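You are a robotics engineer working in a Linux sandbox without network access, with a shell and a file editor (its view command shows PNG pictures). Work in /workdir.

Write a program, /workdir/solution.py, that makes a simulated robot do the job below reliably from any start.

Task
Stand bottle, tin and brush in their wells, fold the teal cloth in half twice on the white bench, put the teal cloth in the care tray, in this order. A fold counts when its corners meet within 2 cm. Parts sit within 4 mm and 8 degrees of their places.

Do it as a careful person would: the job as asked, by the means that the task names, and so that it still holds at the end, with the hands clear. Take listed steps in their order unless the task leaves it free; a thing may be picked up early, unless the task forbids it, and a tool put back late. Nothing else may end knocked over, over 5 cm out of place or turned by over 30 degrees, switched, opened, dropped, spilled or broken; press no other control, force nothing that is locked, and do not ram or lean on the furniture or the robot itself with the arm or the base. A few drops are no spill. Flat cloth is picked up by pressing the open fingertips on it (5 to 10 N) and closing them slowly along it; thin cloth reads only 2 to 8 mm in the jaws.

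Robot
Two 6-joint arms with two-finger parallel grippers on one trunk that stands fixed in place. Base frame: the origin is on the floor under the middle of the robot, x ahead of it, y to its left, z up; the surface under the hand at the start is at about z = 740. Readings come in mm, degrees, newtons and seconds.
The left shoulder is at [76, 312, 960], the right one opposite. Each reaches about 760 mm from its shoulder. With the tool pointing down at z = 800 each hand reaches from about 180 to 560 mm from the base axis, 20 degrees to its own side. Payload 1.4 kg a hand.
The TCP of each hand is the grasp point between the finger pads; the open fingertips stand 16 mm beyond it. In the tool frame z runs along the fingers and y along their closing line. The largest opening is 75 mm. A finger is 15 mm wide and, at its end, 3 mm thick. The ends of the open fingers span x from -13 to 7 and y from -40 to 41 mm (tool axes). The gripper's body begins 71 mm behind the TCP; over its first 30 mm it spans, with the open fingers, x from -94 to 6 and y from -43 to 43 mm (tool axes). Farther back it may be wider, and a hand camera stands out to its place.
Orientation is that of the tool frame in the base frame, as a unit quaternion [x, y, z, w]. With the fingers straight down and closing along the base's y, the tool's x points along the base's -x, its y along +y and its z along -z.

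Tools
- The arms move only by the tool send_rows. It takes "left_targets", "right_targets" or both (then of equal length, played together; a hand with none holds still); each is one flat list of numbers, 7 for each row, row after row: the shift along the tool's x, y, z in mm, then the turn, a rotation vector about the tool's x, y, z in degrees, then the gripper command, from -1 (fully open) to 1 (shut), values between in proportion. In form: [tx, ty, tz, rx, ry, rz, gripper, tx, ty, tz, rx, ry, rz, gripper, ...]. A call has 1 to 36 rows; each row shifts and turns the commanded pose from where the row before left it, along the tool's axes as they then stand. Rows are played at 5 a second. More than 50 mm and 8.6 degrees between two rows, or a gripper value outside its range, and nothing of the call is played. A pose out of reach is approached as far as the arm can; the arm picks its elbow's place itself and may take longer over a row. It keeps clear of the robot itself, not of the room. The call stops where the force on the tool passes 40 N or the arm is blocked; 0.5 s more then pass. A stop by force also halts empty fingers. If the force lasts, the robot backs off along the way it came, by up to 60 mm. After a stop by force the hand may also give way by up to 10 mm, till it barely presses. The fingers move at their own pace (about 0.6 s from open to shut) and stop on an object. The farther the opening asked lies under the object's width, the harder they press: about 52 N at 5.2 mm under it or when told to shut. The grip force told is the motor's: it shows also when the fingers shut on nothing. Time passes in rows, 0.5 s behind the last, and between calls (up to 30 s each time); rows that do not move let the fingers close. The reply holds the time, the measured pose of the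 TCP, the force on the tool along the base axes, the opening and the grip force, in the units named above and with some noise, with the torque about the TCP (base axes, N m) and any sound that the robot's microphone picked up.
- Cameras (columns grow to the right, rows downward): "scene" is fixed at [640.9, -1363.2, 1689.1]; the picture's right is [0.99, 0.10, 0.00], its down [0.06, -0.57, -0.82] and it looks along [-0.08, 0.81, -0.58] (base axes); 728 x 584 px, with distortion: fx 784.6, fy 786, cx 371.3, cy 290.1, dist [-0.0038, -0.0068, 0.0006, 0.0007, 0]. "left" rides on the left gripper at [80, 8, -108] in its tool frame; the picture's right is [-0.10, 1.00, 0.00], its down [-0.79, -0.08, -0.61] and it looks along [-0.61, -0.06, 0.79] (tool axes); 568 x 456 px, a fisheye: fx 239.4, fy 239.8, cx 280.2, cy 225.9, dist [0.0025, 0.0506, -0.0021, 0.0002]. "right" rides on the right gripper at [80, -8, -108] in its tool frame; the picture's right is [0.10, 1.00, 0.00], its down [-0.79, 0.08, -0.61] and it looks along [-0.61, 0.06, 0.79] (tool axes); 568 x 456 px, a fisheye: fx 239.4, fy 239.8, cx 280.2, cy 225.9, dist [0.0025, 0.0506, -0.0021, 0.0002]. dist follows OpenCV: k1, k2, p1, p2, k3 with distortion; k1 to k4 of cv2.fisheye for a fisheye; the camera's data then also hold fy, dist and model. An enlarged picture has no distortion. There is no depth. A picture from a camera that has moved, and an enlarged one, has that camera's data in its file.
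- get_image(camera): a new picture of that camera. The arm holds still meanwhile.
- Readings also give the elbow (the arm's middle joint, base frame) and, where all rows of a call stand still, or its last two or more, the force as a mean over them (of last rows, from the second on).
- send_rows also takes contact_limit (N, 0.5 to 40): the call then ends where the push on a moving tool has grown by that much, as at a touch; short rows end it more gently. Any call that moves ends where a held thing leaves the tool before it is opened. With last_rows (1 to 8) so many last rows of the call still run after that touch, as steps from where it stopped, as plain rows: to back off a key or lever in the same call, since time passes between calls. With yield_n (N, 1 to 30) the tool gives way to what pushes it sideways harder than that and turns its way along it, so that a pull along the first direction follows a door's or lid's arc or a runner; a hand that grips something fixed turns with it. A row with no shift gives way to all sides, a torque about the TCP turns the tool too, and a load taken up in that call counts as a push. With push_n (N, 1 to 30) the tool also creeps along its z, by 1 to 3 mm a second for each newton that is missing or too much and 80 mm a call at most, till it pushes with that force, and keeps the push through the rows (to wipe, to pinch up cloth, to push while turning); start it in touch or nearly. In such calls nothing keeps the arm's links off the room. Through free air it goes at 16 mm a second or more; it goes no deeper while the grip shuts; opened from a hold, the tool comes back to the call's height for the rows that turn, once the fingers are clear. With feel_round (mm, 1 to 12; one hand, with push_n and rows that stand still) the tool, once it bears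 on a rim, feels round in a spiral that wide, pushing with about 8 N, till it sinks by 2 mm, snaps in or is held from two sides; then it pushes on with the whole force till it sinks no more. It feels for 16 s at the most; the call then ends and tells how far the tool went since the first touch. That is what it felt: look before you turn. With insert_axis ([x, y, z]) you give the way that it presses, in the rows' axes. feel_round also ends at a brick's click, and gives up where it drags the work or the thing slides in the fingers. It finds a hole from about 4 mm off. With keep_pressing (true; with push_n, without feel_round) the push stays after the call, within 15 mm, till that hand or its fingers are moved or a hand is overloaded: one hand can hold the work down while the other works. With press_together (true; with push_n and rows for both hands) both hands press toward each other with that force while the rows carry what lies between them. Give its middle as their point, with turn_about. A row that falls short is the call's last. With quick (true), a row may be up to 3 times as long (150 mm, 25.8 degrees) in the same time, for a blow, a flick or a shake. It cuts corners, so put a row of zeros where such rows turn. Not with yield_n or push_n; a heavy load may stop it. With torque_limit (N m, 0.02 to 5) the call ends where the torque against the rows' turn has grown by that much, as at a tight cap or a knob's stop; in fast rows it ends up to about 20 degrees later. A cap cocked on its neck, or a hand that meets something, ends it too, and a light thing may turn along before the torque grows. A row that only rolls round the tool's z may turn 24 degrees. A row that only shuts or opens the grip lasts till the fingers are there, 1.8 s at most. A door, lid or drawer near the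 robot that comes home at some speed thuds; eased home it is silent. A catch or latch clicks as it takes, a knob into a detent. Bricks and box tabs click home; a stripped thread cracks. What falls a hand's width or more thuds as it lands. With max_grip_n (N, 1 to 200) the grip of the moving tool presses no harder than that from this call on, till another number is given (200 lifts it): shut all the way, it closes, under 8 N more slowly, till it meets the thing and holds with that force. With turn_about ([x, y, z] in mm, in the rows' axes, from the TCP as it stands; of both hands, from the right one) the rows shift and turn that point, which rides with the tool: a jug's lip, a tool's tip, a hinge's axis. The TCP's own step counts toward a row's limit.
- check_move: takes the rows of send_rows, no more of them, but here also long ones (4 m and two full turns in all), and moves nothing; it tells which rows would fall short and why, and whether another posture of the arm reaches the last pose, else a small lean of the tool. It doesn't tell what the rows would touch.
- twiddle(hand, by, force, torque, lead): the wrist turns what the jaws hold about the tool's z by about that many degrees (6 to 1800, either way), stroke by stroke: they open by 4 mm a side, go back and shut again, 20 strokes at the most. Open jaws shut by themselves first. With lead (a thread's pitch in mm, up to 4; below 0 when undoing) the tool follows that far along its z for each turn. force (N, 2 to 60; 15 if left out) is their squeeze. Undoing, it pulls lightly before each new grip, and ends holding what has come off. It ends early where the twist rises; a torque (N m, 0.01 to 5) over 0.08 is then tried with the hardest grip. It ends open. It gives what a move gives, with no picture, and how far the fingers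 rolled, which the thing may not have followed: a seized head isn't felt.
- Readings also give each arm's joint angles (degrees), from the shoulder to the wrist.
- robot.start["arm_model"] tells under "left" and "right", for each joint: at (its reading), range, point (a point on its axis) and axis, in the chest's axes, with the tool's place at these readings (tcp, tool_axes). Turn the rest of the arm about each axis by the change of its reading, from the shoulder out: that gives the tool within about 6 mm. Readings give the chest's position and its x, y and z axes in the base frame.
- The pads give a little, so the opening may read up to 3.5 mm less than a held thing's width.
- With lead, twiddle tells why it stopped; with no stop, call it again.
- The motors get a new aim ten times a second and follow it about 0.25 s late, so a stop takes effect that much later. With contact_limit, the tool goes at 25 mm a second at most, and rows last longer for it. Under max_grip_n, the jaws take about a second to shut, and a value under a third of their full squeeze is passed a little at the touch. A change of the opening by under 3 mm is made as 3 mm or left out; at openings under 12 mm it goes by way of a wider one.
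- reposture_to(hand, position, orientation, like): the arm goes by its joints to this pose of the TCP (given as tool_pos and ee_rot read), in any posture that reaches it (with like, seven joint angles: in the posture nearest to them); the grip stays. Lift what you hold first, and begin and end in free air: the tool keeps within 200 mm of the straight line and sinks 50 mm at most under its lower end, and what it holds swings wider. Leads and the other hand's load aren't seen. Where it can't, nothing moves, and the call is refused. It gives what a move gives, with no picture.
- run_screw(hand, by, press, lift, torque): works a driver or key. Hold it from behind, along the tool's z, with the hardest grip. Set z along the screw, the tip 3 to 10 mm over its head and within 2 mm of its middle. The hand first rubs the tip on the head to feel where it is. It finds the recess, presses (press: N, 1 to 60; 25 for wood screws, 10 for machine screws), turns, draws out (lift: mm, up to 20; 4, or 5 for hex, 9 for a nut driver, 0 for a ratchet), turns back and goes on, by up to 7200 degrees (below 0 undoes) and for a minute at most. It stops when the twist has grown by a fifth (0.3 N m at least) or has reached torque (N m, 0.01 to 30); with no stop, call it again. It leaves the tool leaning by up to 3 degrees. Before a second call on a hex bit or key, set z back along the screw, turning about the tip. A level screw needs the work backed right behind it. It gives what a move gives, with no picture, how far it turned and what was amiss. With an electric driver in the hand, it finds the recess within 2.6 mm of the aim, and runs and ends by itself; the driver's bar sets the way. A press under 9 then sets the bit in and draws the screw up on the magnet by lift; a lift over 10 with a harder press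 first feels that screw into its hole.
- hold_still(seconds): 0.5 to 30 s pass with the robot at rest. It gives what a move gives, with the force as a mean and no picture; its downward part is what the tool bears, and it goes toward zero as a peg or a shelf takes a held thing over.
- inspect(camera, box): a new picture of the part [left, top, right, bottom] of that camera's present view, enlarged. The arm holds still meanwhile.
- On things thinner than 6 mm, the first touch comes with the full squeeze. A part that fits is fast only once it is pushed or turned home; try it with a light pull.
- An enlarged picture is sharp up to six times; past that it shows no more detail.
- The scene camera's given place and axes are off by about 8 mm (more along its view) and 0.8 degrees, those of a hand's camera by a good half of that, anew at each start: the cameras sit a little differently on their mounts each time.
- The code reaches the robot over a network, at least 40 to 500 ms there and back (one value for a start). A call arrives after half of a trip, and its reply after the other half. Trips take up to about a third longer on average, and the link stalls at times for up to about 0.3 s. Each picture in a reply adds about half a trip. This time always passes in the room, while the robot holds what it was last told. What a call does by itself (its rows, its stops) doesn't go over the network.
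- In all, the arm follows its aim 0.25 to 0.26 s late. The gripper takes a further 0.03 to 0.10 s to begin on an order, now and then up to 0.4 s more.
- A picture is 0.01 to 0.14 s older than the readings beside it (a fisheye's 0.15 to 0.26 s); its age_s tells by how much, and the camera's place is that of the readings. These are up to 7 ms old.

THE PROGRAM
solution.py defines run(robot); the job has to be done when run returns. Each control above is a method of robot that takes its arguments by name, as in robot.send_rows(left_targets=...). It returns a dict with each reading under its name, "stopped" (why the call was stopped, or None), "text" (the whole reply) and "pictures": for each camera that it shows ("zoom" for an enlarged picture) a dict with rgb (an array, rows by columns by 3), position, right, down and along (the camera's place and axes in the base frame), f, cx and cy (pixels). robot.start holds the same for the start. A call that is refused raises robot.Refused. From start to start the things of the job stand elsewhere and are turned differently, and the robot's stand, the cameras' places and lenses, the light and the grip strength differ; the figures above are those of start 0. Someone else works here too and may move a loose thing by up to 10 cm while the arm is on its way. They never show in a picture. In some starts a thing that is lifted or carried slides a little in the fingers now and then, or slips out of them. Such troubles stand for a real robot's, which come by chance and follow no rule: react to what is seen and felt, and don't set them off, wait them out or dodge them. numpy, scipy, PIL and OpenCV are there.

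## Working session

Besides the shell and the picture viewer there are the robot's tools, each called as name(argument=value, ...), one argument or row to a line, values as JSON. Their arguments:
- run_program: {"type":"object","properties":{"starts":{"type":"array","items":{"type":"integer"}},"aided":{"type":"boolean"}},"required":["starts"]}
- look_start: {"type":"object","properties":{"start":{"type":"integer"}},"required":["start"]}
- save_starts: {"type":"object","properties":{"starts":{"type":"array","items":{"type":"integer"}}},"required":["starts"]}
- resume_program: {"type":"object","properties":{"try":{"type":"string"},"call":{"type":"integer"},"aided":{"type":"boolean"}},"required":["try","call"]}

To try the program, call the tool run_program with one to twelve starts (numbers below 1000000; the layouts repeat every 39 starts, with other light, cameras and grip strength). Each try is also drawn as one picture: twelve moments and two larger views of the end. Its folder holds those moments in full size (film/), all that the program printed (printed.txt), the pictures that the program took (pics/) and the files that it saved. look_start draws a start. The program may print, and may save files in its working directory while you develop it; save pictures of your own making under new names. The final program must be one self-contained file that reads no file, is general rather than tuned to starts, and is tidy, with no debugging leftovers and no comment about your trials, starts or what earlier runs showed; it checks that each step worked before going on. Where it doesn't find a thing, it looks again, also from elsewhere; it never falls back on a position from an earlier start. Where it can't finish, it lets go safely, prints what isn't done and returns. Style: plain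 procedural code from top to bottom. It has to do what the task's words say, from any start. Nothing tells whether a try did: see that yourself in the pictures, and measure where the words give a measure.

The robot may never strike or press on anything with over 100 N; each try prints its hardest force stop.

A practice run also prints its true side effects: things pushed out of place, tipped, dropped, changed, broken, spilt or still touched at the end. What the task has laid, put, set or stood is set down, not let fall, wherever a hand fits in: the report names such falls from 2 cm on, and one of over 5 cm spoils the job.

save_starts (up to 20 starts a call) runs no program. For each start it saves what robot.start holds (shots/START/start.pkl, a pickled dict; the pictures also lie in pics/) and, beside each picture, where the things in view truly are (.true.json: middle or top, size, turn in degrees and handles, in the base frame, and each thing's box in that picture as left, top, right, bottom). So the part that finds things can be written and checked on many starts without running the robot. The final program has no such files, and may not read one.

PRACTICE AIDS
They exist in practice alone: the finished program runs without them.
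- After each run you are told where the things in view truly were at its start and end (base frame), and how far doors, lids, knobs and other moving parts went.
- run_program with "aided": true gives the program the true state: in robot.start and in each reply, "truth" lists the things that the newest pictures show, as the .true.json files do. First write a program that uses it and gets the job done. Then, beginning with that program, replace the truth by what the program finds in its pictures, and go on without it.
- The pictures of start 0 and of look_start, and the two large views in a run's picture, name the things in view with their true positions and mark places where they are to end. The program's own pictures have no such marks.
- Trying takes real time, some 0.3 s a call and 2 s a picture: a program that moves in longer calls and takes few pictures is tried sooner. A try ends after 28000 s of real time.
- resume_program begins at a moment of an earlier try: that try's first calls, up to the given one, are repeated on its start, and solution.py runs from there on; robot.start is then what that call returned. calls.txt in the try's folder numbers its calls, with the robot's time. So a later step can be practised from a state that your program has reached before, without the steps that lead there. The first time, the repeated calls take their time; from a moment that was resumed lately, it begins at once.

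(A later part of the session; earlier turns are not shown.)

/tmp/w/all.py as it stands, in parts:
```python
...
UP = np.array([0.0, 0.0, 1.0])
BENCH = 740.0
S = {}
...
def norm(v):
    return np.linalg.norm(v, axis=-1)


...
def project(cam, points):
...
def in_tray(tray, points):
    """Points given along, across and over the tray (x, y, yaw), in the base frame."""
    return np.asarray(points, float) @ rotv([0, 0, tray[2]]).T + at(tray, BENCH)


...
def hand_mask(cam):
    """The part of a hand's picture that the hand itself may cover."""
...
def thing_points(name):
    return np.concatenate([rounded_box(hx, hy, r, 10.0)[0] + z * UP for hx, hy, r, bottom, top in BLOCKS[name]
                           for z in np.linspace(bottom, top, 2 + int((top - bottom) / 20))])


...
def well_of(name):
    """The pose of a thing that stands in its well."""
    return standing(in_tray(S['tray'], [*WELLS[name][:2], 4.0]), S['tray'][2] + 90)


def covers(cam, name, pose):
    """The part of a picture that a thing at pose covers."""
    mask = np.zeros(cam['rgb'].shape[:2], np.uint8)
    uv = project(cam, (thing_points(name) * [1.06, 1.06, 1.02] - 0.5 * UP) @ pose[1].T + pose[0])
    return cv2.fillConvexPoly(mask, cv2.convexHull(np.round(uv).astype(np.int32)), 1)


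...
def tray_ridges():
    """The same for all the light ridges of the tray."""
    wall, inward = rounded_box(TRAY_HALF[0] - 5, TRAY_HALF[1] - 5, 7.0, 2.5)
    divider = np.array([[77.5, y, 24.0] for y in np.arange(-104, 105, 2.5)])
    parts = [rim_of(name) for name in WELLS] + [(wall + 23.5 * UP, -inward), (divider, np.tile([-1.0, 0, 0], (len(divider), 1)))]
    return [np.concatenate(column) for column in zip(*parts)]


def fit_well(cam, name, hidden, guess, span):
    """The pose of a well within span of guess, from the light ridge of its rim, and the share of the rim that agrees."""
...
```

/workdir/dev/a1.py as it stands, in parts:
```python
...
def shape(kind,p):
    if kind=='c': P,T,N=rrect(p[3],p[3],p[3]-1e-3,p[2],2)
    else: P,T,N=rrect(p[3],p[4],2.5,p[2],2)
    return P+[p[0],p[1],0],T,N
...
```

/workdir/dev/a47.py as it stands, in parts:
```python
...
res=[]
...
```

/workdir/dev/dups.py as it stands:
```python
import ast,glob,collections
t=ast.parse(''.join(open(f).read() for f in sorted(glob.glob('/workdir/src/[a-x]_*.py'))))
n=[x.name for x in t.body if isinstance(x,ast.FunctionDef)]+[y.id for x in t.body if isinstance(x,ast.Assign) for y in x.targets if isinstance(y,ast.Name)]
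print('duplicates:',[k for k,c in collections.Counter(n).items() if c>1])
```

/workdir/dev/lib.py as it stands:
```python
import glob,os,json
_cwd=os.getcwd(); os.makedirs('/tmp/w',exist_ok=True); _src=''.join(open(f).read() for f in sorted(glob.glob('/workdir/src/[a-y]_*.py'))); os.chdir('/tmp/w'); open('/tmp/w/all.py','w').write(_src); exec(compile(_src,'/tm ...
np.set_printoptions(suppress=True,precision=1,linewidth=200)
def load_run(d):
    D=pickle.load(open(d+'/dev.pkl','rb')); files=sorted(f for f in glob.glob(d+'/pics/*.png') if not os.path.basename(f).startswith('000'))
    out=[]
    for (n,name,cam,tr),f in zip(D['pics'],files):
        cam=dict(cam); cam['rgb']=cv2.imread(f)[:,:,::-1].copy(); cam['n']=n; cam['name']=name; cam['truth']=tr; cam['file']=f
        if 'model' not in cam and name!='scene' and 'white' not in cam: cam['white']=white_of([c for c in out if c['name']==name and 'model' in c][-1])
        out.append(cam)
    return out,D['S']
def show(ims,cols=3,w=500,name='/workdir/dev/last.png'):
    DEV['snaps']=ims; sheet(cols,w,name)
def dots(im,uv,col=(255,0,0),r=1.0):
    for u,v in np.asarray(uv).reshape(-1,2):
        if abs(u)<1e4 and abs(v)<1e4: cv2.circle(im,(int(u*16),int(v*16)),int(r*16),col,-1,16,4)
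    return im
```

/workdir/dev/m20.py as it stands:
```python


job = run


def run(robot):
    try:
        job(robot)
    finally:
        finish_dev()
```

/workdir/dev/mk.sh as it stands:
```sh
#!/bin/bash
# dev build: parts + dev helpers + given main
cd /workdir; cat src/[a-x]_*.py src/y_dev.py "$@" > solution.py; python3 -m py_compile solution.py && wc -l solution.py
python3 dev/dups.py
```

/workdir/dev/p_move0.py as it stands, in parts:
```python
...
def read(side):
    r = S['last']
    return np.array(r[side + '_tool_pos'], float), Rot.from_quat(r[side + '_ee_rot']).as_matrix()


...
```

```bash
cd /workdir && cat src/c_see.py; cat src/y_dev.py
```

```text
# ---------------------------------------------------------------- cameras and edges

def axes_of(cam):
    return np.array([cam['right'], cam['down'], cam['along']])


def placed(cam, position, axes):
    return {**cam, 'position': position, 'right': axes[0], 'down': axes[1], 'along': axes[2]}


def moved(cam, x):
    """The camera shifted by x[:3] and turned by x[3:6]."""
    return placed(cam, cam['position'] + x[:3], axes_of(cam) @ rotv(x[3:6]).T)


def project(cam, points):
    d = (np.asarray(points, float) - cam['position']) @ axes_of(cam).T
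    if cam.get('model') == 'fisheye':
        rho = np.maximum(norm(d[..., :2]), 1e-9)
        t = np.arctan2(rho, d[..., 2])
        xy = d[..., :2] * (t * np.polyval([*cam['dist'][::-1], 1], t * t) / rho)[..., None]
    else:
        xy = d[..., :2] / np.maximum(d[..., 2:], 1.0)
        if cam.get('dist') is not None:
            k1, k2, p1, p2, k3 = cam['dist']
            x, y = np.clip(xy[..., 0], -1, 1), np.clip(xy[..., 1], -1, 1)
            r2 = x * x + y * y
            g = r2 * (k1 + r2 * (k2 + r2 * k3))
            xy = xy + np.stack([x * g + 2 * p1 * x * y + p2 * (r2 + 2 * x * x), y * g + p1 * (r2 + 2 * y * y) + 2 * p2 * x * y], -1)
    return xy * [cam['f'], cam.get('fy', cam['f'])] + [cam['cx'], cam['cy']]


def rays(cam, uv):
    xy = (np.asarray(uv, float) - [cam['cx'], cam['cy']]) / [cam['f'], cam.get('fy', cam['f'])]
    if cam.get('model') == 'fisheye':
        rho = np.maximum(norm(xy), 1e-9)
        t = rho
        for _ in range(12):
            t = (t + rho / np.polyval([*cam['dist'][::-1], 1], t * t)) / 2
        d = np.concatenate([xy * (np.sin(t) / rho)[..., None], np.cos(t)[..., None]], -1)
    else:
        if cam.get('dist') is not None:
            xy = cv2.undistortPoints(xy.reshape(-1, 1, 2), np.eye(3), np.asarray(cam['dist'], float)).reshape(xy.shape)
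        d = np.concatenate([xy, np.ones_like(xy[..., :1])], -1)
    return unit(d @ axes_of(cam))


def on_level(cam, uv, z):
    d = rays(cam, uv)
    return cam['position'] + d * ((z - cam['position'][2]) / np.minimum(d[..., 2:], -0.02))


def in_view(cam, uv, margin=4):
    h, w = cam['rgb'].shape[:2]
    ok = (uv[..., 0] > margin) & (uv[..., 0] < w - 1 - margin) & (uv[..., 1] > margin) & (uv[..., 1] < h - 1 - margin)
    return ok & (norm(uv - [cam['cx'], cam['cy']]) < 272) if cam.get('model') == 'fisheye' else ok


def sample(image, uv):
    uv = np.asarray(uv, np.float32)
    flat = uv.ndim == 2
    uv = uv[:, None] if flat else uv
    out = cv2.remap(image, uv[..., 0].copy(), uv[..., 1].copy(), cv2.INTER_LINEAR)
    return out[:, 0] if flat else out


def level_grid(centre, half, res):
    """Points on the level of centre; columns run along x and rows along y."""
    gx, gy = np.meshgrid(np.arange(-half[0], half[0] + res / 2, res), np.arange(-half[1], half[1] + res / 2, res))
    return np.stack([gx, gy, 0 * gx], -1) + centre


def white_of(cam):
    """The colour of the bench in a picture."""
    if 'white' not in cam:
        some = cv2.GaussianBlur(cam['rgb'], (0, 0), 0.8)[::4, ::4].reshape(-1, 3).astype(np.float32)
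        pale = some[some.min(1) > 0.68 * some.max(1)]
        pale = pale if len(pale) > 50 else some
        light = pale.sum(1)
        cam['white'] = np.maximum(np.median(pale[(light >= np.percentile(light, 85)) & (light <= np.percentile(light, 98))], 0), 1)
    return cam['white']


def colours(cam):
    """The picture with the white of the bench scaled to one."""
    if 'colours' not in cam:
        cam['colours'] = cv2.GaussianBlur(cam['rgb'].astype(np.float32), (0, 0), 0.8) / white_of(cam)
    return cam['colours']


def tealness(c):
    r, g, b = c[..., 0], c[..., 1], c[..., 2]
    return np.minimum(g - r, 2 * (g - b) + 0.4 * g) / (g + 0.1)


def steepest(cam, image, uv, n, reach, either=False):
    """Looks from pixels along their normals for the steepest rise of image. Gives the pixels found and the rises."""
    steps = np.arange(-reach - 3, reach + 3.1, 0.5)
    rise = 2 * gaussian_filter1d(sample(image, uv[:, None] + steps[None, :, None] * n[:, None]), 2, axis=1, order=1)
    rise = np.abs(rise) if either else rise
    k, i = np.argmax(rise[:, 6:-6], 1) + 6, np.arange(len(uv))
    a, b, c = rise[i, k - 1], rise[i, k], rise[i, k + 1]
    hits = uv + (steps[k] + 0.25 * np.clip((a - c) / np.minimum(a - 2 * b + c, -1e-9), -1, 1))[:, None] * n
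    return hits, b * (in_view(cam, hits) & (b >= a) & (b >= c))


def edge_search(cam, image, points, tangents, inward, reach):
    """Looks across a model's edges for the steepest rise of image inward. Gives pixels, their normals and the rises."""
    uv = project(cam, points)
    t = unit(project(cam, points + tangents) - uv)
    n = np.stack([-t[:, 1], t[:, 0]], -1)
    n *= np.where(np.sum((project(cam, points + inward) - uv) * n, 1) < 0, -1, 1)[:, None]
    hits, rise = steepest(cam, image, uv, n, reach)
    return hits, n, rise


def rounded_box(hx, hy, r, step):
    """Points round a level rectangle with round corners, and their inward normals."""
    points, inward = [], []
    for k, (sx, sy) in enumerate([(1, 1), (-1, 1), (-1, -1), (1, -1)]):
        centre = np.array([sx * (hx - r), sy * (hy - r), 0.0])
        for a in np.linspace(0, 90, max(2, int(1.6 * r / step)), endpoint=False):
            points.append(centre + r * along(90 * k + a))
            inward.append(-along(90 * k + a))
        for s in np.arange(0, 2 * ((hy if k % 2 else hx) - r), step):
            points.append(centre + r * along(90 * k + 90) + s * along(90 * k + 180))
            inward.append(-along(90 * k + 90))
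    return np.array(points), np.array(inward)


def as_mounted(side, cam, pose, errors):
    """The hand's camera where it truly is, from where it is told to be with the hand reading pose."""
    p, R = true_pose(side, pose, errors)
    turn = R @ pose[1].T
    return placed(cam, p + turn @ (cam['position'] - pose[0]) + R @ errors[10:13], axes_of(cam) @ (rotv(R @ errors[13:16]) @ turn).T)


def picture(robot, name, box=None):
    """A new picture of a camera, or of a part of its view, with the camera where it truly is."""
    if box is None:
        told = note(robot.get_image(camera=name))['pictures'][name]
    else:
        told = note(robot.inspect(camera=name, box=box))['pictures']['zoom']
    told = {k: np.asarray(v, float) if k in ('position', 'right', 'down', 'along') else v for k, v in told.items()}
    if name == 'scene':
        cam = moved(told, S.get('scene_error', np.zeros(6)))
    else:
        cam = as_mounted(name, told, reading(name), S['errors'][name])
        cam.update(side=name, reading=reading(name), hand=where(name), opening=width(name))
    cam['told'] = {k: v for k, v in told.items() if k != 'rgb'}
    if box is None:
        S[name + '_view'] = cam
    elif name != 'scene':
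        cam['white'] = white_of(S[name + '_view'])
    log_picture(name, cam)  #DEV
    return cam


def close_up(robot, name, points):
    """An enlarged picture that takes in these points."""
    cam = S[name + '_view']
    if name != 'scene':
        cam = as_mounted(name, cam['told'], cam['reading'], S['errors'][name])
        p, R = true_pose(name, S[name + '_view']['reading'])
        points = (np.asarray(points) - where(name)[0]) @ where(name)[1] @ R.T + p
    h, w = S[name + '_view']['rgb'].shape[:2]
    uv = project(cam, points)
    low = np.clip(uv.min(0) - 4, 0, [w - 41, h - 41])
    high = np.clip(uv.max(0) + 4, low + 40, [w - 1, h - 1])
    return picture(robot, name, [int(low[0]), int(low[1]), int(high[0]), int(high[1])])


def around(centre, half, height=0.0):
    return np.array([[sx * half, sy * half, z] for sx in (-1, 1) for sy in (-1, 1) for z in (0, height)]) + centre


# ---- dev helpers
import time, pickle
DEV = {'log': open('log.txt', 'w'), 'pics': [], 'snaps': [], 't0': time.time()}
np.set_printoptions(suppress=True, precision=1, linewidth=200)


def log(*a):
    print(*a, file=DEV['log'], flush=True)


def say(*a):
    print(*a); log(*a)


def note(reply):
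    if 'left_tool_pos' in reply:
        S['last'] = reply
    if 'truth' in reply:
        DEV['truth'] = reply['truth']
    DEV['calls'] = DEV.get('calls', -1) + 1
    return reply


def log_play(paths, options):
    r = S['last']
    for s in paths:
        p, R = reading(s)
        log(f"  #{DEV['calls']} t{r['t']} {s[0]} n{len(paths[s])} p{where(s)[0]} d{p - S['aim'][s][0]} dR{vec_of(R @ S['aim'][s][1].T)} F{force(s)} w{width(s)} g{r[s + '_grasp_force']}", options or '', r['stopped'] or '')
    extra = [l for l in r['text'].split('\n') if not l.startswith(('left_', 'right_', 'chest', 't:', 'right joints', 'left joints', 'stopped'))]
    extra = [l for l in extra if not l.startswith('stops so far')]
    if extra: log('     TEXT', extra)


def log_picture(name, cam):
    DEV['pics'].append((DEV['calls'], name, {k: v for k, v in cam.items() if k != 'rgb'}, {t['name'] + ('_top' if 'top' in t else ''): t for t in DEV.get('truth', [])}))
    log(f"  #{DEV['calls']} picture {name}", 'zoom' if 'model' not in cam else '')


def log_learn(cam, righted, seen):
    side = cam['side']
    if seen:
        log('  learn', side, 'before', seen[0] - cam['position'], vec_of(seen[1].T @ axes_of(cam)), 'after', seen[0] - righted['position'], vec_of(seen[1].T @ axes_of(righted)), 'tips', len(S['tips'][side]), S['errors'][side])
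    else:
        log('  learn', side, 'nothing')


def truth(name, key='centre'):
    for t in DEV.get('truth', []):
        if name in t['name'] and key in t:
            return t


def snap(robot, centre, half):
    DEV['snaps'].append(close_up(robot, 'scene', around(np.array(centre, float), half))['rgb'])


def hand_snap(robot, side):
    DEV['snaps'].append(picture(robot, side)['rgb'])


def tip_snap(robot, side):
    DEV['snaps'].append(picture(robot, side, [184, 130, 384, 290])['rgb'])


def sheet(cols=5, w=340, name='sheet.png'):
    ims = []
    for i in DEV['snaps']:
        k = min(w / i.shape[1], w * .8 / i.shape[0]); im = np.zeros((int(w * .8), w, 3), np.uint8)
        j = cv2.resize(i[:, :, ::-1], (int(i.shape[1] * k), int(i.shape[0] * k)), interpolation=cv2.INTER_AREA)
        im[:j.shape[0], :j.shape[1]] = j[:im.shape[0], :im.shape[1]]; cv2.putText(im, str(len(ims)), (4, 18), 0, .6, (0, 0, 255), 2); ims.append(im)
    while len(ims) % cols: ims.append(ims[0] * 0)
    if ims: cv2.imwrite(name, np.vstack([np.hstack(ims[i:i + cols]) for i in range(0, len(ims), cols)]))


def true_corners(tag='', out=None):
    t = truth('cloth')
    if not t: return None
    c = np.array(t['own_corners'])
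    (out or log)(tag, 'CLOTH', c.astype(int).tolist(), 'top', t['top_z'], 'open', t['lies_open'], 'd03 %.0f d12 %.0f d01 %.0f d23 %.0f d02 %.0f d13 %.0f' % tuple(norm(c[i] - c[j]) for i, j in ((0, 3), (1, 2), (0, 1), (2, 3), (0, 2), (1, 3))))
    return c


def plain_state():
    return {k: v for k, v in S.items() if k not in ('last', 'cloth_view')}


def finish_dev():
    sheet()
    pickle.dump({'pics': DEV['pics'], 'S': plain_state()}, open('dev.pkl', 'wb'))
    log('real time', time.time() - DEV['t0'])


NAMES = {'bottle': 'polish bottle', 'tin': 'wax tin', 'brush': 'upholstery brush'}


def log_fit(kind, name, pose, agree, change=None):
    t = truth(NAMES[name]) if kind != 'well' else None
    mid = pose[0] + pose[1][:, 2] * BLOCKS[name][-1][4] / 2
    DEV['pics'][-1][2]['tag'] = (kind, name, pose)
    log('  FIT', kind, name, np.round(agree, 2).tolist(), 'foot', pose[0], 'tilt', np.degrees(pose[1][:2, 2]), '' if change is None else f'change {change[0]} {vec_of(change[1])}',
        '' if not t else f"true {t['centre']} tilt {t['tilt']} err {mid - t['centre']}")


def log_cloth(tag, *more):
    t = truth('cloth')
    cams = [m for m in more if isinstance(m, dict) and 'rgb' in m]
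    more = [m for m in more if not (isinstance(m, dict) and 'rgb' in m)]
    if cams: DEV['snaps'].append(cams[0]['rgb'])
    if tag == 'measured': more += [S['corners'][:, :2].astype(int).tolist(), side_lengths(S['corners'])]
    log(tag, *more)
    if t:
        c = np.array(t['own_corners'], float)
        if 'T' not in DEV:
            m = S['corners'][:, :2]; a = c[:, :2] - c[:, :2].mean(0); b = m - m.mean(0)
            ang = np.degrees(np.arctan2(np.sum(a[:, 0] * b[:, 1] - a[:, 1] * b[:, 0]), np.sum(a * b)))
            DEV['T'] = (rotv([0, 0, ang]), at(c.mean(0), 0), at(m.mean(0), 0))
        R, a, b = DEV['T']; c = (c - a) @ R.T + b
        log('   TRUE', np.round(c).astype(int).tolist(), 'top', t['top_z'], 'open', t['lies_open'], 'd03 %.0f d12 %.0f d01 %.0f d23 %.0f d02 %.0f d13 %.0f' % tuple(norm(c[i] - c[j]) for i, j in ((0, 3), (1, 2), (0, 1), (2, 3), (0, 2), (1, 3))))


def dev_grips(robot, sides):
    for s in sides:
        DEV['snaps'].append(picture(robot, s, [150, 110, 410, 320])['rgb'])


def dev_top(robot, side, middle, yaw):
    set_grip(robot, [side], 75)
    carry(robot, {side: [(at(middle, BENCH + 110) - 10 * along(yaw), yaw)]})
    wait(robot, [side])
    cam = picture(robot, side)
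    grid = level_grid(np.zeros(3), (130, 130), 0.8)[::-1, ::-1].transpose(1, 0, 2) @ rotv([0, 0, yaw]).T + at(middle, BENCH + 8) - 26 * along(yaw + 90)
    im = sample(cam['rgb'], project(cam, grid)).copy()
    im[::25, ::25] = 255, 0, 0
    DEV['snaps'].append(im)


def dev_rel(robot, tag, centre=None, half=150):
    t = truth('cloth')
    snap(robot, centre if centre is not None else np.array(t['centre'], float), half)
    t = truth('cloth')
    if t:
        c = np.array(t['own_corners'], float)
        say(tag, 'c3', c[3].astype(int).tolist(), str((c[:3] - c[3]).astype(int).tolist()).replace(', ', ','), 'max %.0f' % norm(c[:, None] - c[None]).max())


def resumed(robot):
    import os, re
    n = int(re.search(r'start(\d+)', os.getcwd()).group(1))
    begin(robot)
    S.update(SAVED[n])
    for camera in ('scene', *SIDES): picture(robot, camera)
    DEV['T'] = (np.eye(3), np.zeros(3), np.zeros(3))
    return n


def force(side):
    return np.array(S['last'][side + '_contact_force'], float)
```

```bash
cd /workdir && for n in bottle tin brush; do echo $n; grep -h "FIT well $n" runs/093_*/log.txt runs/09[02]_*/log.txt runs/08[4-9]_*/log.txt 2>/dev/null | sed 's/.*\[\([0-9.]*\)\] foot.*/\1/' | sort -n | tr '\n' ' ' | fold -w 200; echo; done; for f in a78 a79 a80 a81; do echo "--- $f"; cat dev/$f.py; done; grep -n "^WELLS" -A3 src/*.py; cat runs/094_start3015/pics/276_zoom.json
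```

```text
bottle
0.71 0.74 0.75 0.75 0.77 0.77 0.77 0.78 0.8 0.81 0.81 0.82 0.82 0.83 0.83 0.83 0.84 0.84 0.84 0.84 0.84 0.85 0.85 0.85 0.85 0.85 0.85 0.85 0.86 0.86 0.87 0.87 0.87 0.87 0.88 0.88 0.88 0.88 0.88 0.89 0
.89 0.89 0.89 0.89 0.9 0.9 0.91 0.91 0.91 0.94 0.95 
tin
0.7 0.73 0.74 0.74 0.78 0.79 0.83 0.84 0.85 0.88 0.88 0.91 0.92 0.92 0.92 0.93 0.93 0.93 0.93 0.93 0.94 0.94 0.94 0.94 0.94 0.94 0.95 0.95 0.95 0.95 0.95 0.95 0.95 0.95 0.95 0.96 0.96 0.96 0.96 0.96 0
.96 0.96 0.96 0.96 0.97 0.97 0.97 0.97 0.97 0.97 0.98 
brush
0.41 0.46 0.5 0.6 0.62 0.62 0.7 0.76 0.78 0.8 0.8 0.82 0.83 0.84 0.86 0.86 0.86 0.86 0.86 0.88 0.88 0.9 0.91 0.92 0.92 0.92 0.92 0.92 0.93 0.93 0.93 0.93 0.93 0.94 0.94 0.94 0.94 0.94 0.94 0.94 0.95 0
.95 0.95 0.95 0.95 0.95 0.95 0.95 0.95 0.95 0.96 0.96 0.96 0.96 0.96 0.97 0.98 0.99 
--- a78
exec(open('/workdir/dev/lib.py').read())
import sys
d='runs/088_start39'
cams,St=load_run(d); S.update(St)
held=None; ims=[]
for c in cams:
    t=c.get('tag')
    if not t: continue
    if t[0]=='held': held=t[2]
    if t[0]=='well' and t[1]=='brush':
        name='brush'
        hid=covers(c,name,held)
        w,a=fit_well(c,name,hid,well_of(name)[0],9.0)
        print(c['n'],a,w[0]-well_of(name)[0], t[2][0]-well_of(name)[0])
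        im=c['rgb'].copy()
        pts,tow=tray_ridges()
        dots(im,project(c,in_tray(S['tray'],pts)+w[0]-well_of(name)[0]),r=1.5)
        dots(im,project(c,in_tray(S['tray'],pts)),(0,255,0),r=1)
        im[hid>0]//=2
        ims.append(im)
show(ims,3,600)
--- a79
exec(open('/workdir/dev/lib.py').read())
import sys
out=[]
for d in sorted(glob.glob('runs/0[4-8]*')):
    if not os.path.exists(d+'/dev.pkl'): continue
    try:
        D=pickle.load(open(d+'/dev.pkl','rb'))
        if not any(p[2].get('tag',[0])[0]=='well' for p in D['pics']): continue
        cams,St=load_run(d)
    except Exception as e:
        print(d,e); continue
    held=None
    for c in cams:
        t=c.get('tag')
        if not t: continue
        if t[0]=='held': held=t[2]
        if t[0]=='well' and held is not None:
            c={k:v for k,v in c.items() if k not in('truth',)}
            c['rgb']=None
            out.append((d,c,held,St['tray'],t))
pickle.dump(out,open('/tmp/wells.pkl','wb')); print(len(out), {n:sum(o[4][1]==n for o in out) for n in WELLS})
--- a80
exec(open('/workdir/dev/lib.py').read())
import sys, inspect as I
W=[w for w in pickle.load(open('/tmp/wells.pkl','rb')) if w[2][0][2]>BENCH+28]
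src=I.getsource(fit_well)
new=src.replace("def fit_well(","def fit_well2(").replace(
"    score, shifts = rises.sum(1) / (shown.sum(1) + 0.2 * near.sum()), shifts[:, 0]",
"    weights = np.where(points[near, 2] == WELLS[name][2], 1.0, 0.3)\n    score, shifts = rises @ weights / (shown @ weights + 0.2 * weights.sum()), shifts[:, 0]")
assert new!=src
exec(new)
part=int(sys.argv[1]); res=[]
for k,(d,c,held,tray,t) in enumerate(W):
    if k%2!=part: continue
    c=dict(c); c['rgb']=cv2.imread(c['file'])[:,:,::-1].copy(); S['tray']=tray; name=t[1]
    hid=covers(c,name,held); g=well_of(name)[0]
    w,a=fit_well(c,name,hid,g,9.0); w2,a2=fit_well2(c,name,hid,g,9.0)
    res.append((name,a,a2))
    if min(a,a2)<0.8 and name=='brush' or min(a,a2)<.7 or norm(w[0]-w2[0])>1.2: print(d[5:],c['n'],name,'%.2f %.2f'%(a,a2),w[0]-g,w2[0]-g,flush=True)
for n in WELLS:
    r=np.array([x[1:] for x in res if x[0]==n]); print(n,len(r),r.mean(0).round(3).tolist(),(r<0.6).sum(0))
--- a81
exec(open('/workdir/dev/lib.py').read())
import sys,re
for d in sorted(sum([glob.glob(f'/workdir/runs/{r}_start*') for r in sys.argv[1:]],[]),key=lambda d:(d.split('start')[1],d)):
    D=pickle.load(open(d+'/dev.pkl','rb')); last={}; held=None; row=None
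    for n,name,cam,tr in D['pics']:
        last.update(tr); t=cam.get('tag')
        if t and t[0]=='held' and t[1]=='brush':
            held=t[2]; mid=held[0]+held[1][:,2]*18; herr=mid-np.array(last[NAMES['brush']]['centre'])
        if t and t[0]=='well' and t[1]=='brush':
            werr=t[2][0]-(np.array(last['care tray']['centre'])+[110,-58,-8])
            row=(herr,werr,cam['position']-t[2][0], np.degrees(held[1][:2,2]))
    fin=np.array(last[NAMES['brush']]['centre'])-last['care tray']['centre']-[110,-58,0]
    L=open(d+'/log.txt').read()
    sh=re.findall(r'short \S+ (.*)',L)[-1]; se=re.findall(r'seated\? (\[.*?\])',L)[-1]
    print(d.split('/')[-1].ljust(14),'well-held',row[1]-row[0],'cam',row[2].round(),'tilt',row[3].round(),'short',sh,'final',fin[:2],'seen',se)
src/d_survey.py:11:WELLS = {'bottle': (110.0, 81.5, 24.0, 25.0, 25.0, 25.0),
src/d_survey.py-12-         'tin': (110.0, 23.5, 17.0, 29.0, 29.0, 29.0),
src/d_survey.py-13-         'brush': (110.0, -58.0, 18.0, 19.4, 44.4, 2.5)}
src/d_survey.py-14-
{"position": [493.5, -351.4, 916.9], "right": [0.9952, 0.066, 0.0726], "down": [-0.0027, -0.7207, 0.6932], "along": [0.0982, -0.6901, -0.717], "f": 807.3, "cx": 282.6, "cy": 539.6, "age_s": 0.175}
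```

```bash
cd /workdir && cp solution.py dev/final_v3.py && dev/mk.sh dev/m20.py; for d in runs/*_start*; do [ -f $d/dev.pkl ] && echo ${d#runs/} ; done | cut -c1-3 | sort | uniq -c | tail -40 | awk '{printf "%s:%s ",$2,$1}'
```

```text
2443 solution.py
duplicates: []
033:12 034:12 035:12 036:12 037:12 038:12 039:1 040:12 041:1 042:1 043:1 044:1 045:1 046:1 047:12 048:12 049:12 056:12 058:12 062:12 063:12 064:1 065:1 066:1 067:1 068:1 069:1 070:1 071:1 072:12 079:1 080:1 081:12 082:12 084:2 088:12 089:12 090:12 092:1 093:12 
```

run_program(
  starts=[3015],
  aided=true,
)

```text
start 3015: the program ran to its end; ended at 543 s after 452 calls; force stops 0; side effects: none; picture: runs/095_start3015/film.png
truly, at the start (base frame, mm): polish bottle middle [594.0, 247.0, 797.0], turned 59.0 degrees; wax tin middle [290.0, 280.0, 756.0], turned -3.0 degrees; upholstery brush middle [503.0, 270.0, 758.0], turned -4.0 degrees; teal cloth middle [472.0, -47.0, 741.0], its own corners [[282.0, 116.0, 741.0], [311.0, -226.0, 741.0], [652.0, -204.0, 741.0], [623.0, 138.0, 741.0]], 100% lying open; white bench top [545.0, -65.0, 740.0], turned -90.0 degrees; care tray top [361.0, -375.0, 744.0], turned -90.0 degrees; care tray middle [395.0, -375.0, 752.0], turned -90.0 degrees
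truly, at the end (base frame, mm): polish bottle middle [504.0, -294.0, 801.0], turned -22.0 degrees; wax tin middle [505.0, -353.0, 760.0], turned -7.0 degrees; upholstery brush middle [504.0, -433.0, 762.0], turned -90.0 degrees; teal cloth middle [354.0, -379.0, 749.0], its own corners [[438.0, -297.0, 746.0], [435.0, -299.0, 748.0], [436.0, -304.0, 750.0], [431.0, -295.0, 745.0]], 26% lying open; white bench top [545.0, -65.0, 740.0], turned -90.0 degrees; care tray top [361.0, -375.0, 744.0], turned -90.0 degrees; care tray middle [395.0, -375.0, 752.0], turned -90.0 degrees
The job is done.
```

```bash
cd /workdir; grep "FIT well" runs/095_start3015/log.txt | cut -c1-200; cat > dev/a84.py <<'E'
exec(open('/workdir/dev/lib.py').read())
import sys
d=sys.argv[1]
cams,St=load_run(d); S.update(St)
held=None; ims=[]
for c in cams:
    t=c.get('tag')
    if not t: continue
    if t[0]=='held': held=t[2]
    if t[0]=='well' and t[1]=='brush':
        name='brush'
        hid=covers(c,name,held)
        w,a=fit_well(c,name,hid,well_of(name)[0],9.0)
        print(c['n'],a,w[0]-well_of(name)[0], t[2][0]-well_of(name)[0])
        im=np.clip(c['rgb'].astype(float)*1.8,0,255).astype(np.uint8)
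        pts,tow=tray_ridges()
        dots(im,project(c,in_tray(S['tray'],pts)+w[0]-well_of(name)[0]),r=1.5)
        dots(im,project(c,in_tray(S['tray'],pts)),(0,255,0),r=1)
        im[(hid|hand_mask(c))>0]//=3
        ims.append(im)
show(ims,3,600)
E
python3 dev/a84.py runs/095_start3015
```

```text
  FIT well bottle [0.84] foot [ 506.5 -295.9  744.6] tilt [-0.   0.3] change [-3.4  0.9  0.6] [-0.   0.3 -0. ] 
  FIT well tin [0.94] foot [ 506.3 -354.8  742.5] tilt [0.3 0.2] change [-4.4  1.5 -1.5] [ 0.3  0.2 -0. ] 
  FIT well brush [0.49] foot [ 509.  -433.   742.4] tilt [0.  0.1] change [-1.1 -0.5 -1.6] [0.  0.1 0.2] 
  FIT well brush [0.74] foot [ 508.5 -437.3  744.1] tilt [ 0. -0.] change [-5.2 -0.1  0.1] [ 0.  -0.   0.2] 
266 0.49019607843137253 [ 0.5 -1.1 -1.7] [ 0.5 -1.1 -1.6]
309 0.74 [ 0.1 -5.4  0.1] [ 0.1 -5.5  0.1]
```

View /workdir/dev/last.png

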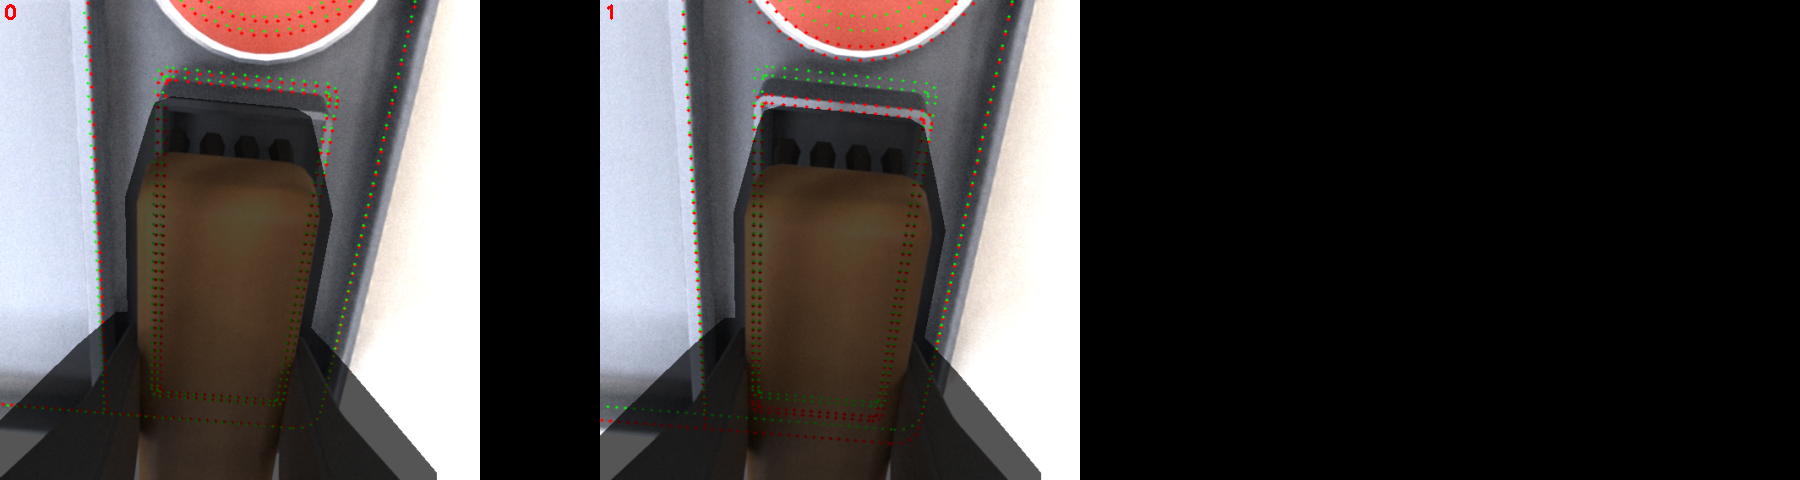

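```bash
cd /workdir && sed -n 1,62p src/e_plan.py; grep -n "BLOCKS" src/*.py | head; sed -n 1,14p src/e_things.py; sed -n 28,82p src/e_things.py; grep -n "def nudge" -A12 src/b_move.py; grep -n "def correct" -A16 src/b_move.py; sed -i 's#runs/0\[4-8\]\*#runs/0[4-9]*#' dev/a79.py; python3 dev/a79.py
```

```text
# ---------------------------------------------------------------- planning round the things on the bench

# Each thing as upright blocks with round corners: half length, half width, corner radius, bottom and top.
BLOCKS = {'bottle': [(20, 20, 20, 0, 92), (12, 12, 12, 92, 114)], 'tin': [(24, 24, 24, 0, 32)], 'brush': [(40, 15.5, 4, 0, 36)]}
THICKNESS = {'bottle': 40.0, 'tin': 48.0, 'brush': 31.0}
TIP_HEIGHTS = {'bottle': (50.0, 62.0), 'tin': (19.5,), 'brush': (20.0,)}
BACK_OFF = {'bottle': 72.0, 'tin': 45.0, 'brush': 45.0}
CLEAR = {'bottle': 31.0, 'tin': 21.0, 'brush': 21.0}
SAFE = BENCH + 175.0
WRIST_MOTOR = np.array([[ahead, across, down] for ahead in (42, 67, 92) for across in (-29, 0, 29) for down in (29, 0)], float)


def outside(points, pose, block):
    """How far points lie outside a block that stands at pose."""
    hx, hy, r, bottom, top = block
    p = (points - pose[0]) @ pose[1]
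    q = np.abs(p[..., :2]) - [hx - r, hy - r]
    d = np.stack([norm(np.maximum(q, 0)) + np.minimum(q.max(-1), 0) - r, np.maximum(bottom - p[..., 2], p[..., 2] - top)], -1)
    return norm(np.maximum(d, 0)) + np.minimum(d.max(-1), 0)


def hand_points(side, opening):
    """Points on the fingers and in the camera's view of them, and points on the rest of the hand, in the tool frame."""
    key = (side, round(opening))
    if key not in S.setdefault('clouds', {}):
        fingers = [np.linspace(f[a], f[b], 5) for f in finger_points(opening)
                   for a, b in ((0, 4), (1, 5), (2, 6), (3, 7), (4, 8), (5, 9), (6, 10), (7, 11), (9, 11), (5, 11))]
        body = [[x, y, z] for x in np.linspace(-94, 7, 7) for y in np.linspace(-44, 44, 7) for z in (-62, -82, -101)]
        motor = [[-44 + 32 * np.cos(a), 32 * np.sin(a), z] for a in np.arange(0, 6.2, 0.785) for z in (-120, -145, -170, -195)]
        camera = [[x, 8 * SIGN[side] + y, z] for x in (20, 45, 62, 80, 98) for y in (-20, 0, 20) for z in (-128, -110, -92 if x > 50 else -105)]
        view = [np.linspace([80, 0, -108], [10, y, 10], 7) for y in (-12, 12)]
        S['clouds'][key] = np.concatenate(fingers + view), np.array(body + motor + camera)
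    return S['clouds'][key]


def thing_points(name):
    return np.concatenate([rounded_box(hx, hy, r, 10.0)[0] + z * UP for hx, hy, r, bottom, top in BLOCKS[name]
                           for z in np.linspace(bottom, top, 2 + int((top - bottom) / 20))])


def points_at(name, pose):
    return thing_points(name) @ pose[1].T + pose[0]


def tray_gap(points, height=24.0):
    return outside(points, standing(at(S['tray'], BENCH), S['tray'][2]), (*TRAY_HALF, 12, 0, height)).min()


def free_space(points, spare=(), tray=True):
    """How far points keep off the things and the tray."""
    gaps = [outside(points, pose, block).min() for name, pose in S['things'].items() if name not in spare for block in BLOCKS[name]]
    return min(gaps + [tray_gap(points) if tray else 99.0])


def wrist_points(side, pose):
    """Points on the motor that stands out ahead of the hand's pivot."""
    wrist, pivot = links(side, joints_for(side, *pose)[0])[2:]
    down, across = unit(pivot - wrist), along(heading(pivot - arm_base(side)) + 90)
    return pivot + WRIST_MOTOR @ [np.cross(down, across), across, down]

src/e_plan.py:6:BLOCKS = {'bottle': [(20, 20, 20, 0, 92), (12, 12, 12, 92, 114)], 'tin': [(24, 24, 24, 0, 32)], 'brush': [(40, 15.5, 4, 0, 36)]}
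src/e_plan.py:39:    return np.concatenate([rounded_box(hx, hy, r, 10.0)[0] + z * UP for hx, hy, r, bottom, top in BLOCKS[name]
src/e_plan.py:53:    gaps = [outside(points, pose, block).min() for name, pose in S['things'].items() if name not in spare for block in BLOCKS[name]]
src/e_plan.py:103:    return place[0] + place[1][:, 2] * BLOCKS[name][-1][4] / 2
src/e_things.py:88:    return [(THICKNESS[name] / 2 * UP - R[:, 2] * BLOCKS[name][-1][4] / 2, R) for R in turns]
src/e_things.py:179:    pivot = pose[0] + 0.5 * BLOCKS[name][-1][4] * pose[1][:, 2] if pivot is None else pivot
src/y_dev.py:100:    mid = pose[0] + pose[1][:, 2] * BLOCKS[name][-1][4] / 2


# ---------------------------------------------------------------- bottle, tin, brush and their wells in pictures

def lathe(profile):
    return np.array([r * along(a) + z * UP for r, z in profile for a in range(0, 360, 6)])


def brush_back(hx=40.0, hy=15.4, bottom=16.3, top=36.0, r=5.3):
    ball = [np.cos(np.radians(e)) * along(a) + np.sin(np.radians(e)) * UP for a in range(0, 360, 15) for e in range(-90, 91, 15)]
    middles = [[sx * (hx - r), sy * (hy - r), z] for sx in (-1, 1) for sy in (-1, 1) for z in (bottom + r, top - r)]
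    return (np.array(middles)[:, None] + r * np.array(ball)).reshape(-1, 3)


def cap_shade(c):
    return 0.5 * share(c, 1, 0) - 0.6 * np.sqrt(c[..., 2])


def body_shade(c):
    return np.sqrt(c[..., 0])


# The parts of each thing that stand out: their points, what rises toward their inside, and up to which height their outline shows.
PARTS = {'bottle': [(lathe([(11.8, 96.1), (11.8, 112.7), (10.5, 114.0)]), cap_shade, 200),
                    (lathe([(19.3, 0.0), (20.3, 1.0), (20.3, 72.0)]), body_shade, 71)],
         'tin': [(lathe([(22.0, 32.0)]), lid_shade, 200), (lathe([(23.2, 0.7), (23.2, 20.0)]), body_shade, 19)],
         'brush': [(brush_back(), wood_shade, 200)]}
TIN_FROM_BELOW = [(lathe([(23.2, 0.7), (24.0, 21.0), (24.0, 31.0)]), body_shade, 200)]


def is_green(c):
    return (share(c, 1, 0) > 0.1) & (share(c, 1, 2) > 0.0)


def is_pale(c):
    return (np.abs(share(c, 0, 1)) < 0.09) & (np.abs(share(c, 1, 2)) < 0.09) & (c[..., 1] > 0.4)


def is_red(c):
    return (share(c, 0, 1) > 0.1) & (share(c, 0, 1) > 1.6 * share(c, 1, 2))


def is_wood(c):
    return (share(c, 1, 2) > 0.09) & (share(c, 0, 1) > 0.05) & (share(c, 0, 1) < 1.6 * share(c, 1, 2))


def is_plain(c):
    return share(c, 0, 2) < 0.1


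def hoops(rings, hx=0.0, hy=0.0):
    """Points and normals on rings (radius, height, slope of the normal) round a level rectangle."""
    points, normals = [], []
    for r, z, slope in rings:
        ring, inward = rounded_box(hx + r, hy + r, r, max(r / 2.5, hx / 4))
        points.append(ring + z * UP)
        normals.append(np.sin(np.radians(slope)) * UP - np.cos(np.radians(slope)) * inward)
    return np.concatenate(points), np.concatenate(normals)


# The patches of colour on and round each thing: points, normals, colour, and the share of them that has it.
PATCHES = {'bottle': [(*hoops([(7, 114, 90), (11.8, 100, 0), (11.8, 109, 0)]), is_green, 1.0),
                      (*hoops([(19, 79, 25), (16.5, 85, 35)]), is_pale, 1.0),
                      (*hoops([(20.3, 65, 0)]), is_green, 0.4), (*hoops([(20, 6, 0), (20, 20, 0)]), is_pale, 0.9)],
           'tin': [(*hoops([(11, 32, 90), (19, 32, 90)]), is_red, 1.0), (*hoops([(32, 32, 90)]), is_plain, 0.8)],
           'brush': [(*hoops([(2, 36, 90), (9, 36, 90), (15, 22, 0), (15, 30, 0)], 25), is_wood, 1.0),
                     (*hoops([(42, 30, 90)], 25), is_plain, 0.8)]}


138:def nudge(robot, shifts, step=10.0, **options):
139-    """Shifts the hands by so much from what they were last told."""
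140-    n = max(1, int(np.ceil(max(norm(d) for d in shifts.values()) / step)))
141-    paths = {s: [(S['aim'][s][0] + d * k / n, S['aim'][s][1], S['grip'][s]) for k in range(1, n + 1)] for s, d in shifts.items()}
142-    return play(robot, paths, **options)
143-
144-
145-def correct(robot, goals, gain=1.0, step=10.0):
146-    """Tells the hands to go as far as they truly are from their poses."""
147-    paths = {}
148-    for s, pose in goals.items():
149-        (p, R), (p1, R1), here = reading_for(s, pose), reading(s), S['aim'][s]
150-        there = here[0] + gain * (p - p1), rotv(gain * vec_of(R @ R1.T)) @ here[1]
145:def correct(robot, goals, gain=1.0, step=10.0):
146-    """Tells the hands to go as far as they truly are from their poses."""
147-    paths = {}
148-    for s, pose in goals.items():
149-        (p, R), (p1, R1), here = reading_for(s, pose), reading(s), S['aim'][s]
150-        there = here[0] + gain * (p - p1), rotv(gain * vec_of(R @ R1.T)) @ here[1]
151-        paths[s] = [(*x, S['grip'][s]) for x in straight(here, there, 1 + int(row_count(here, there, step, 4.0)))]
152-    return play(robot, paths)
153-
154-
155-def settle(robot, goals, slack=0.8, tries=4):
156-    """Corrects the hands till they have truly got to their poses."""
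157-    for _ in range(tries):
158-        off = {s: pose for s, pose in goals.items() if row_count(where(s), pose, slack, slack) > 1}
159-        if not off or correct(robot, off, 0.85):
160-            break
161-
runs/040_start100 The truth value of an array with more than one element is ambiguous. Use a.any() or a.all()
runs/040_start109 The truth value of an array with more than one element is ambiguous. Use a.any() or a.all()
runs/040_start113 The truth value of an array with more than one element is ambiguous. Use a.any() or a.all()
runs/040_start22 The truth value of an array with more than one element is ambiguous. Use a.any() or a.all()
runs/040_start31 The truth value of an array with more than one element is ambiguous. Use a.any() or a.all()
runs/040_start35 The truth value of an array with more than one element is ambiguous. Use a.any() or a.all()
runs/040_start48 The truth value of an array with more than one element is ambiguous. Use a.any() or a.all()
runs/040_start61 The truth value of an array with more than one element is ambiguous. Use a.any() or a.all()
runs/040_start70 The truth value of an array with more than one element is ambiguous. Use a.any() or a.all()
runs/040_start74 The truth value of an array with more than one element is ambiguous. Use a.any() or a.all()
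runs/040_start87 The truth value of an array with more than one element is ambiguous. Use a.any() or a.all()
runs/040_start9 The truth value of an array with more than one element is ambiguous. Use a.any() or a.all()
runs/047_start100 The truth value of an array with more than one element is ambiguous. Use a.any() or a.all()
runs/047_start109 The truth value of an array with more than one element is ambiguous. Use a.any() or a.all()
runs/047_start113 The truth value of an array with more than one element is ambiguous. Use a.any() or a.all()
runs/047_start22 The truth value of an array with more than one element is ambiguous. Use a.any() or a.all()
runs/047_start31 The truth value of an array with more than one element is ambiguous. Use a.any() or a.all()
runs/047_start35 The truth value of an array with more than one element is ambiguous. Use a.any() or a.all()
runs/047_start48 The truth value of an array with more than one element is ambiguous. Use a.any() or a.all()
runs/047_start61 The truth value of an array with more than one element is ambiguous. Use a.any() or a.all()
runs/047_start70 The truth value of an array with more than one element is ambiguous. Use a.any() or a.all()
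runs/047_start74 The truth value of an array with more than one element is ambiguous. Use a.any() or a.all()
runs/047_start87 The truth value of an array with more than one element is ambiguous. Use a.any() or a.all()
runs/047_start9 The truth value of an array with more than one element is ambiguous. Use a.any() or a.all()
439 {'bottle': 111, 'tin': 114, 'brush': 214}
```

```bash
cd /workdir && cat > dev/a85.py <<'E'
exec(open('/workdir/dev/lib.py').read())
import sys, inspect as I
W=[w for w in pickle.load(open('/tmp/wells.pkl','rb')) if w[2][0][2]>BENCH+28 and w[4][1]=='brush']
def covers2(cam, name, pose):
    mask = np.zeros(cam['rgb'].shape[:2], np.uint8)
    points = thing_points(name)
    if name == 'brush':
        points[points[:, 2] == 0] *= [0.87, 0.85, 1.0]
    uv = project(cam, (points * [1.06, 1.06, 1.02] - 0.5 * UP) @ pose[1].T + pose[0])
    return cv2.fillConvexPoly(mask, cv2.convexHull(np.round(uv).astype(np.int32)), 1)
if __name__=='__main__' and len(sys.argv)==1:
    ims=[]
    for d,c,held,tray,t in W[::-1][:96:8]:
        c=dict(c); c['rgb']=cv2.imread(c['file'])[:,:,::-1].copy()
        im=np.clip(c['rgb'].astype(float)*1.8,0,255).astype(np.uint8)
        for f,col in ((covers,(0,255,0)),(covers2,(255,0,0))):
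            cs,_=cv2.findContours(f(c,'brush',held),cv2.RETR_EXTERNAL,cv2.CHAIN_APPROX_NONE); cv2.drawContours(im,cs,-1,col,1)
        ims.append(im[:im.shape[0]*6//10].copy())
    show(ims,4,420)
else:
    part=int(sys.argv[1]); res=[]
    for k,(d,c,held,tray,t) in enumerate(W):
        if k%2!=part: continue
        c=dict(c); c['rgb']=cv2.imread(c['file'])[:,:,::-1].copy(); S['tray']=tray; name=t[1]
        g=well_of(name)[0]
        w,a=fit_well(c,name,covers(c,name,held),g,9.0); w2,a2=fit_well(c,name,covers2(c,name,held),g,9.0)
        res.append((a,a2,*(w2[0]-w[0])))
        if min(a,a2)<0.75 or norm(w[0]-w2[0])>1.2: print(d[5:],c['n'],name,'%.2f %.2f'%(a,a2),w[0]-g,w2[0]-g,flush=True)
    r=np.array(res); print(len(r),r.mean(0).round(3).tolist(),np.median(r,0).round(3).tolist(),(r[:,:2]<0.6).sum(0))
E
python3 dev/a85.py; (python3 dev/a85.py 0 > /tmp/o0 & python3 dev/a85.py 1 > /tmp/o1; wait); cat /tmp/o0 /tmp/o1
```

```text
081_start1033 247 brush 0.83 0.96 [-0.1 -1.2 -3.6] [ 0.8 -3.6  2.2]
082_start1097 267 brush 0.92 0.94 [0.7 0.2 2.3] [0.4 0.1 3.8]
082_start44 248 brush 0.93 0.84 [-3.2 -4.   3.4] [-3.5 -2.4 -4.7]
095_start3015 266 brush 0.49 0.90 [ 0.5 -1.1 -1.7] [ 0.2 -5.7  0.5]
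57 [0.912, 0.938, -0.008, -0.084, 0.103] [0.938, 0.952, -0.005, -0.004, 0.059] [1 0]
062_start37 248 brush 0.74 0.80 [ 1.  -3.3  0.9] [ 1.1 -3.2  1. ]
082_start1086 247 brush 0.82 0.83 [-1.  -4.1 -0.8] [-1.3 -3.5 -4. ]
082_start46 247 brush 0.85 0.93 [-2.   0.6 -5.2] [-1.6 -2.1  1.7]
089_start1097 252 brush 0.83 0.83 [-1.5 -2.5 -1.3] [-1.6 -2.  -4.6]
095_start3015 309 brush 0.74 0.90 [ 0.1 -5.4  0.1] [ 0.1 -5.4  0.4]
57 [0.92, 0.936, -0.011, -0.016, 0.071] [0.94, 0.947, -0.005, -0.003, 0.039] [0 0]
```

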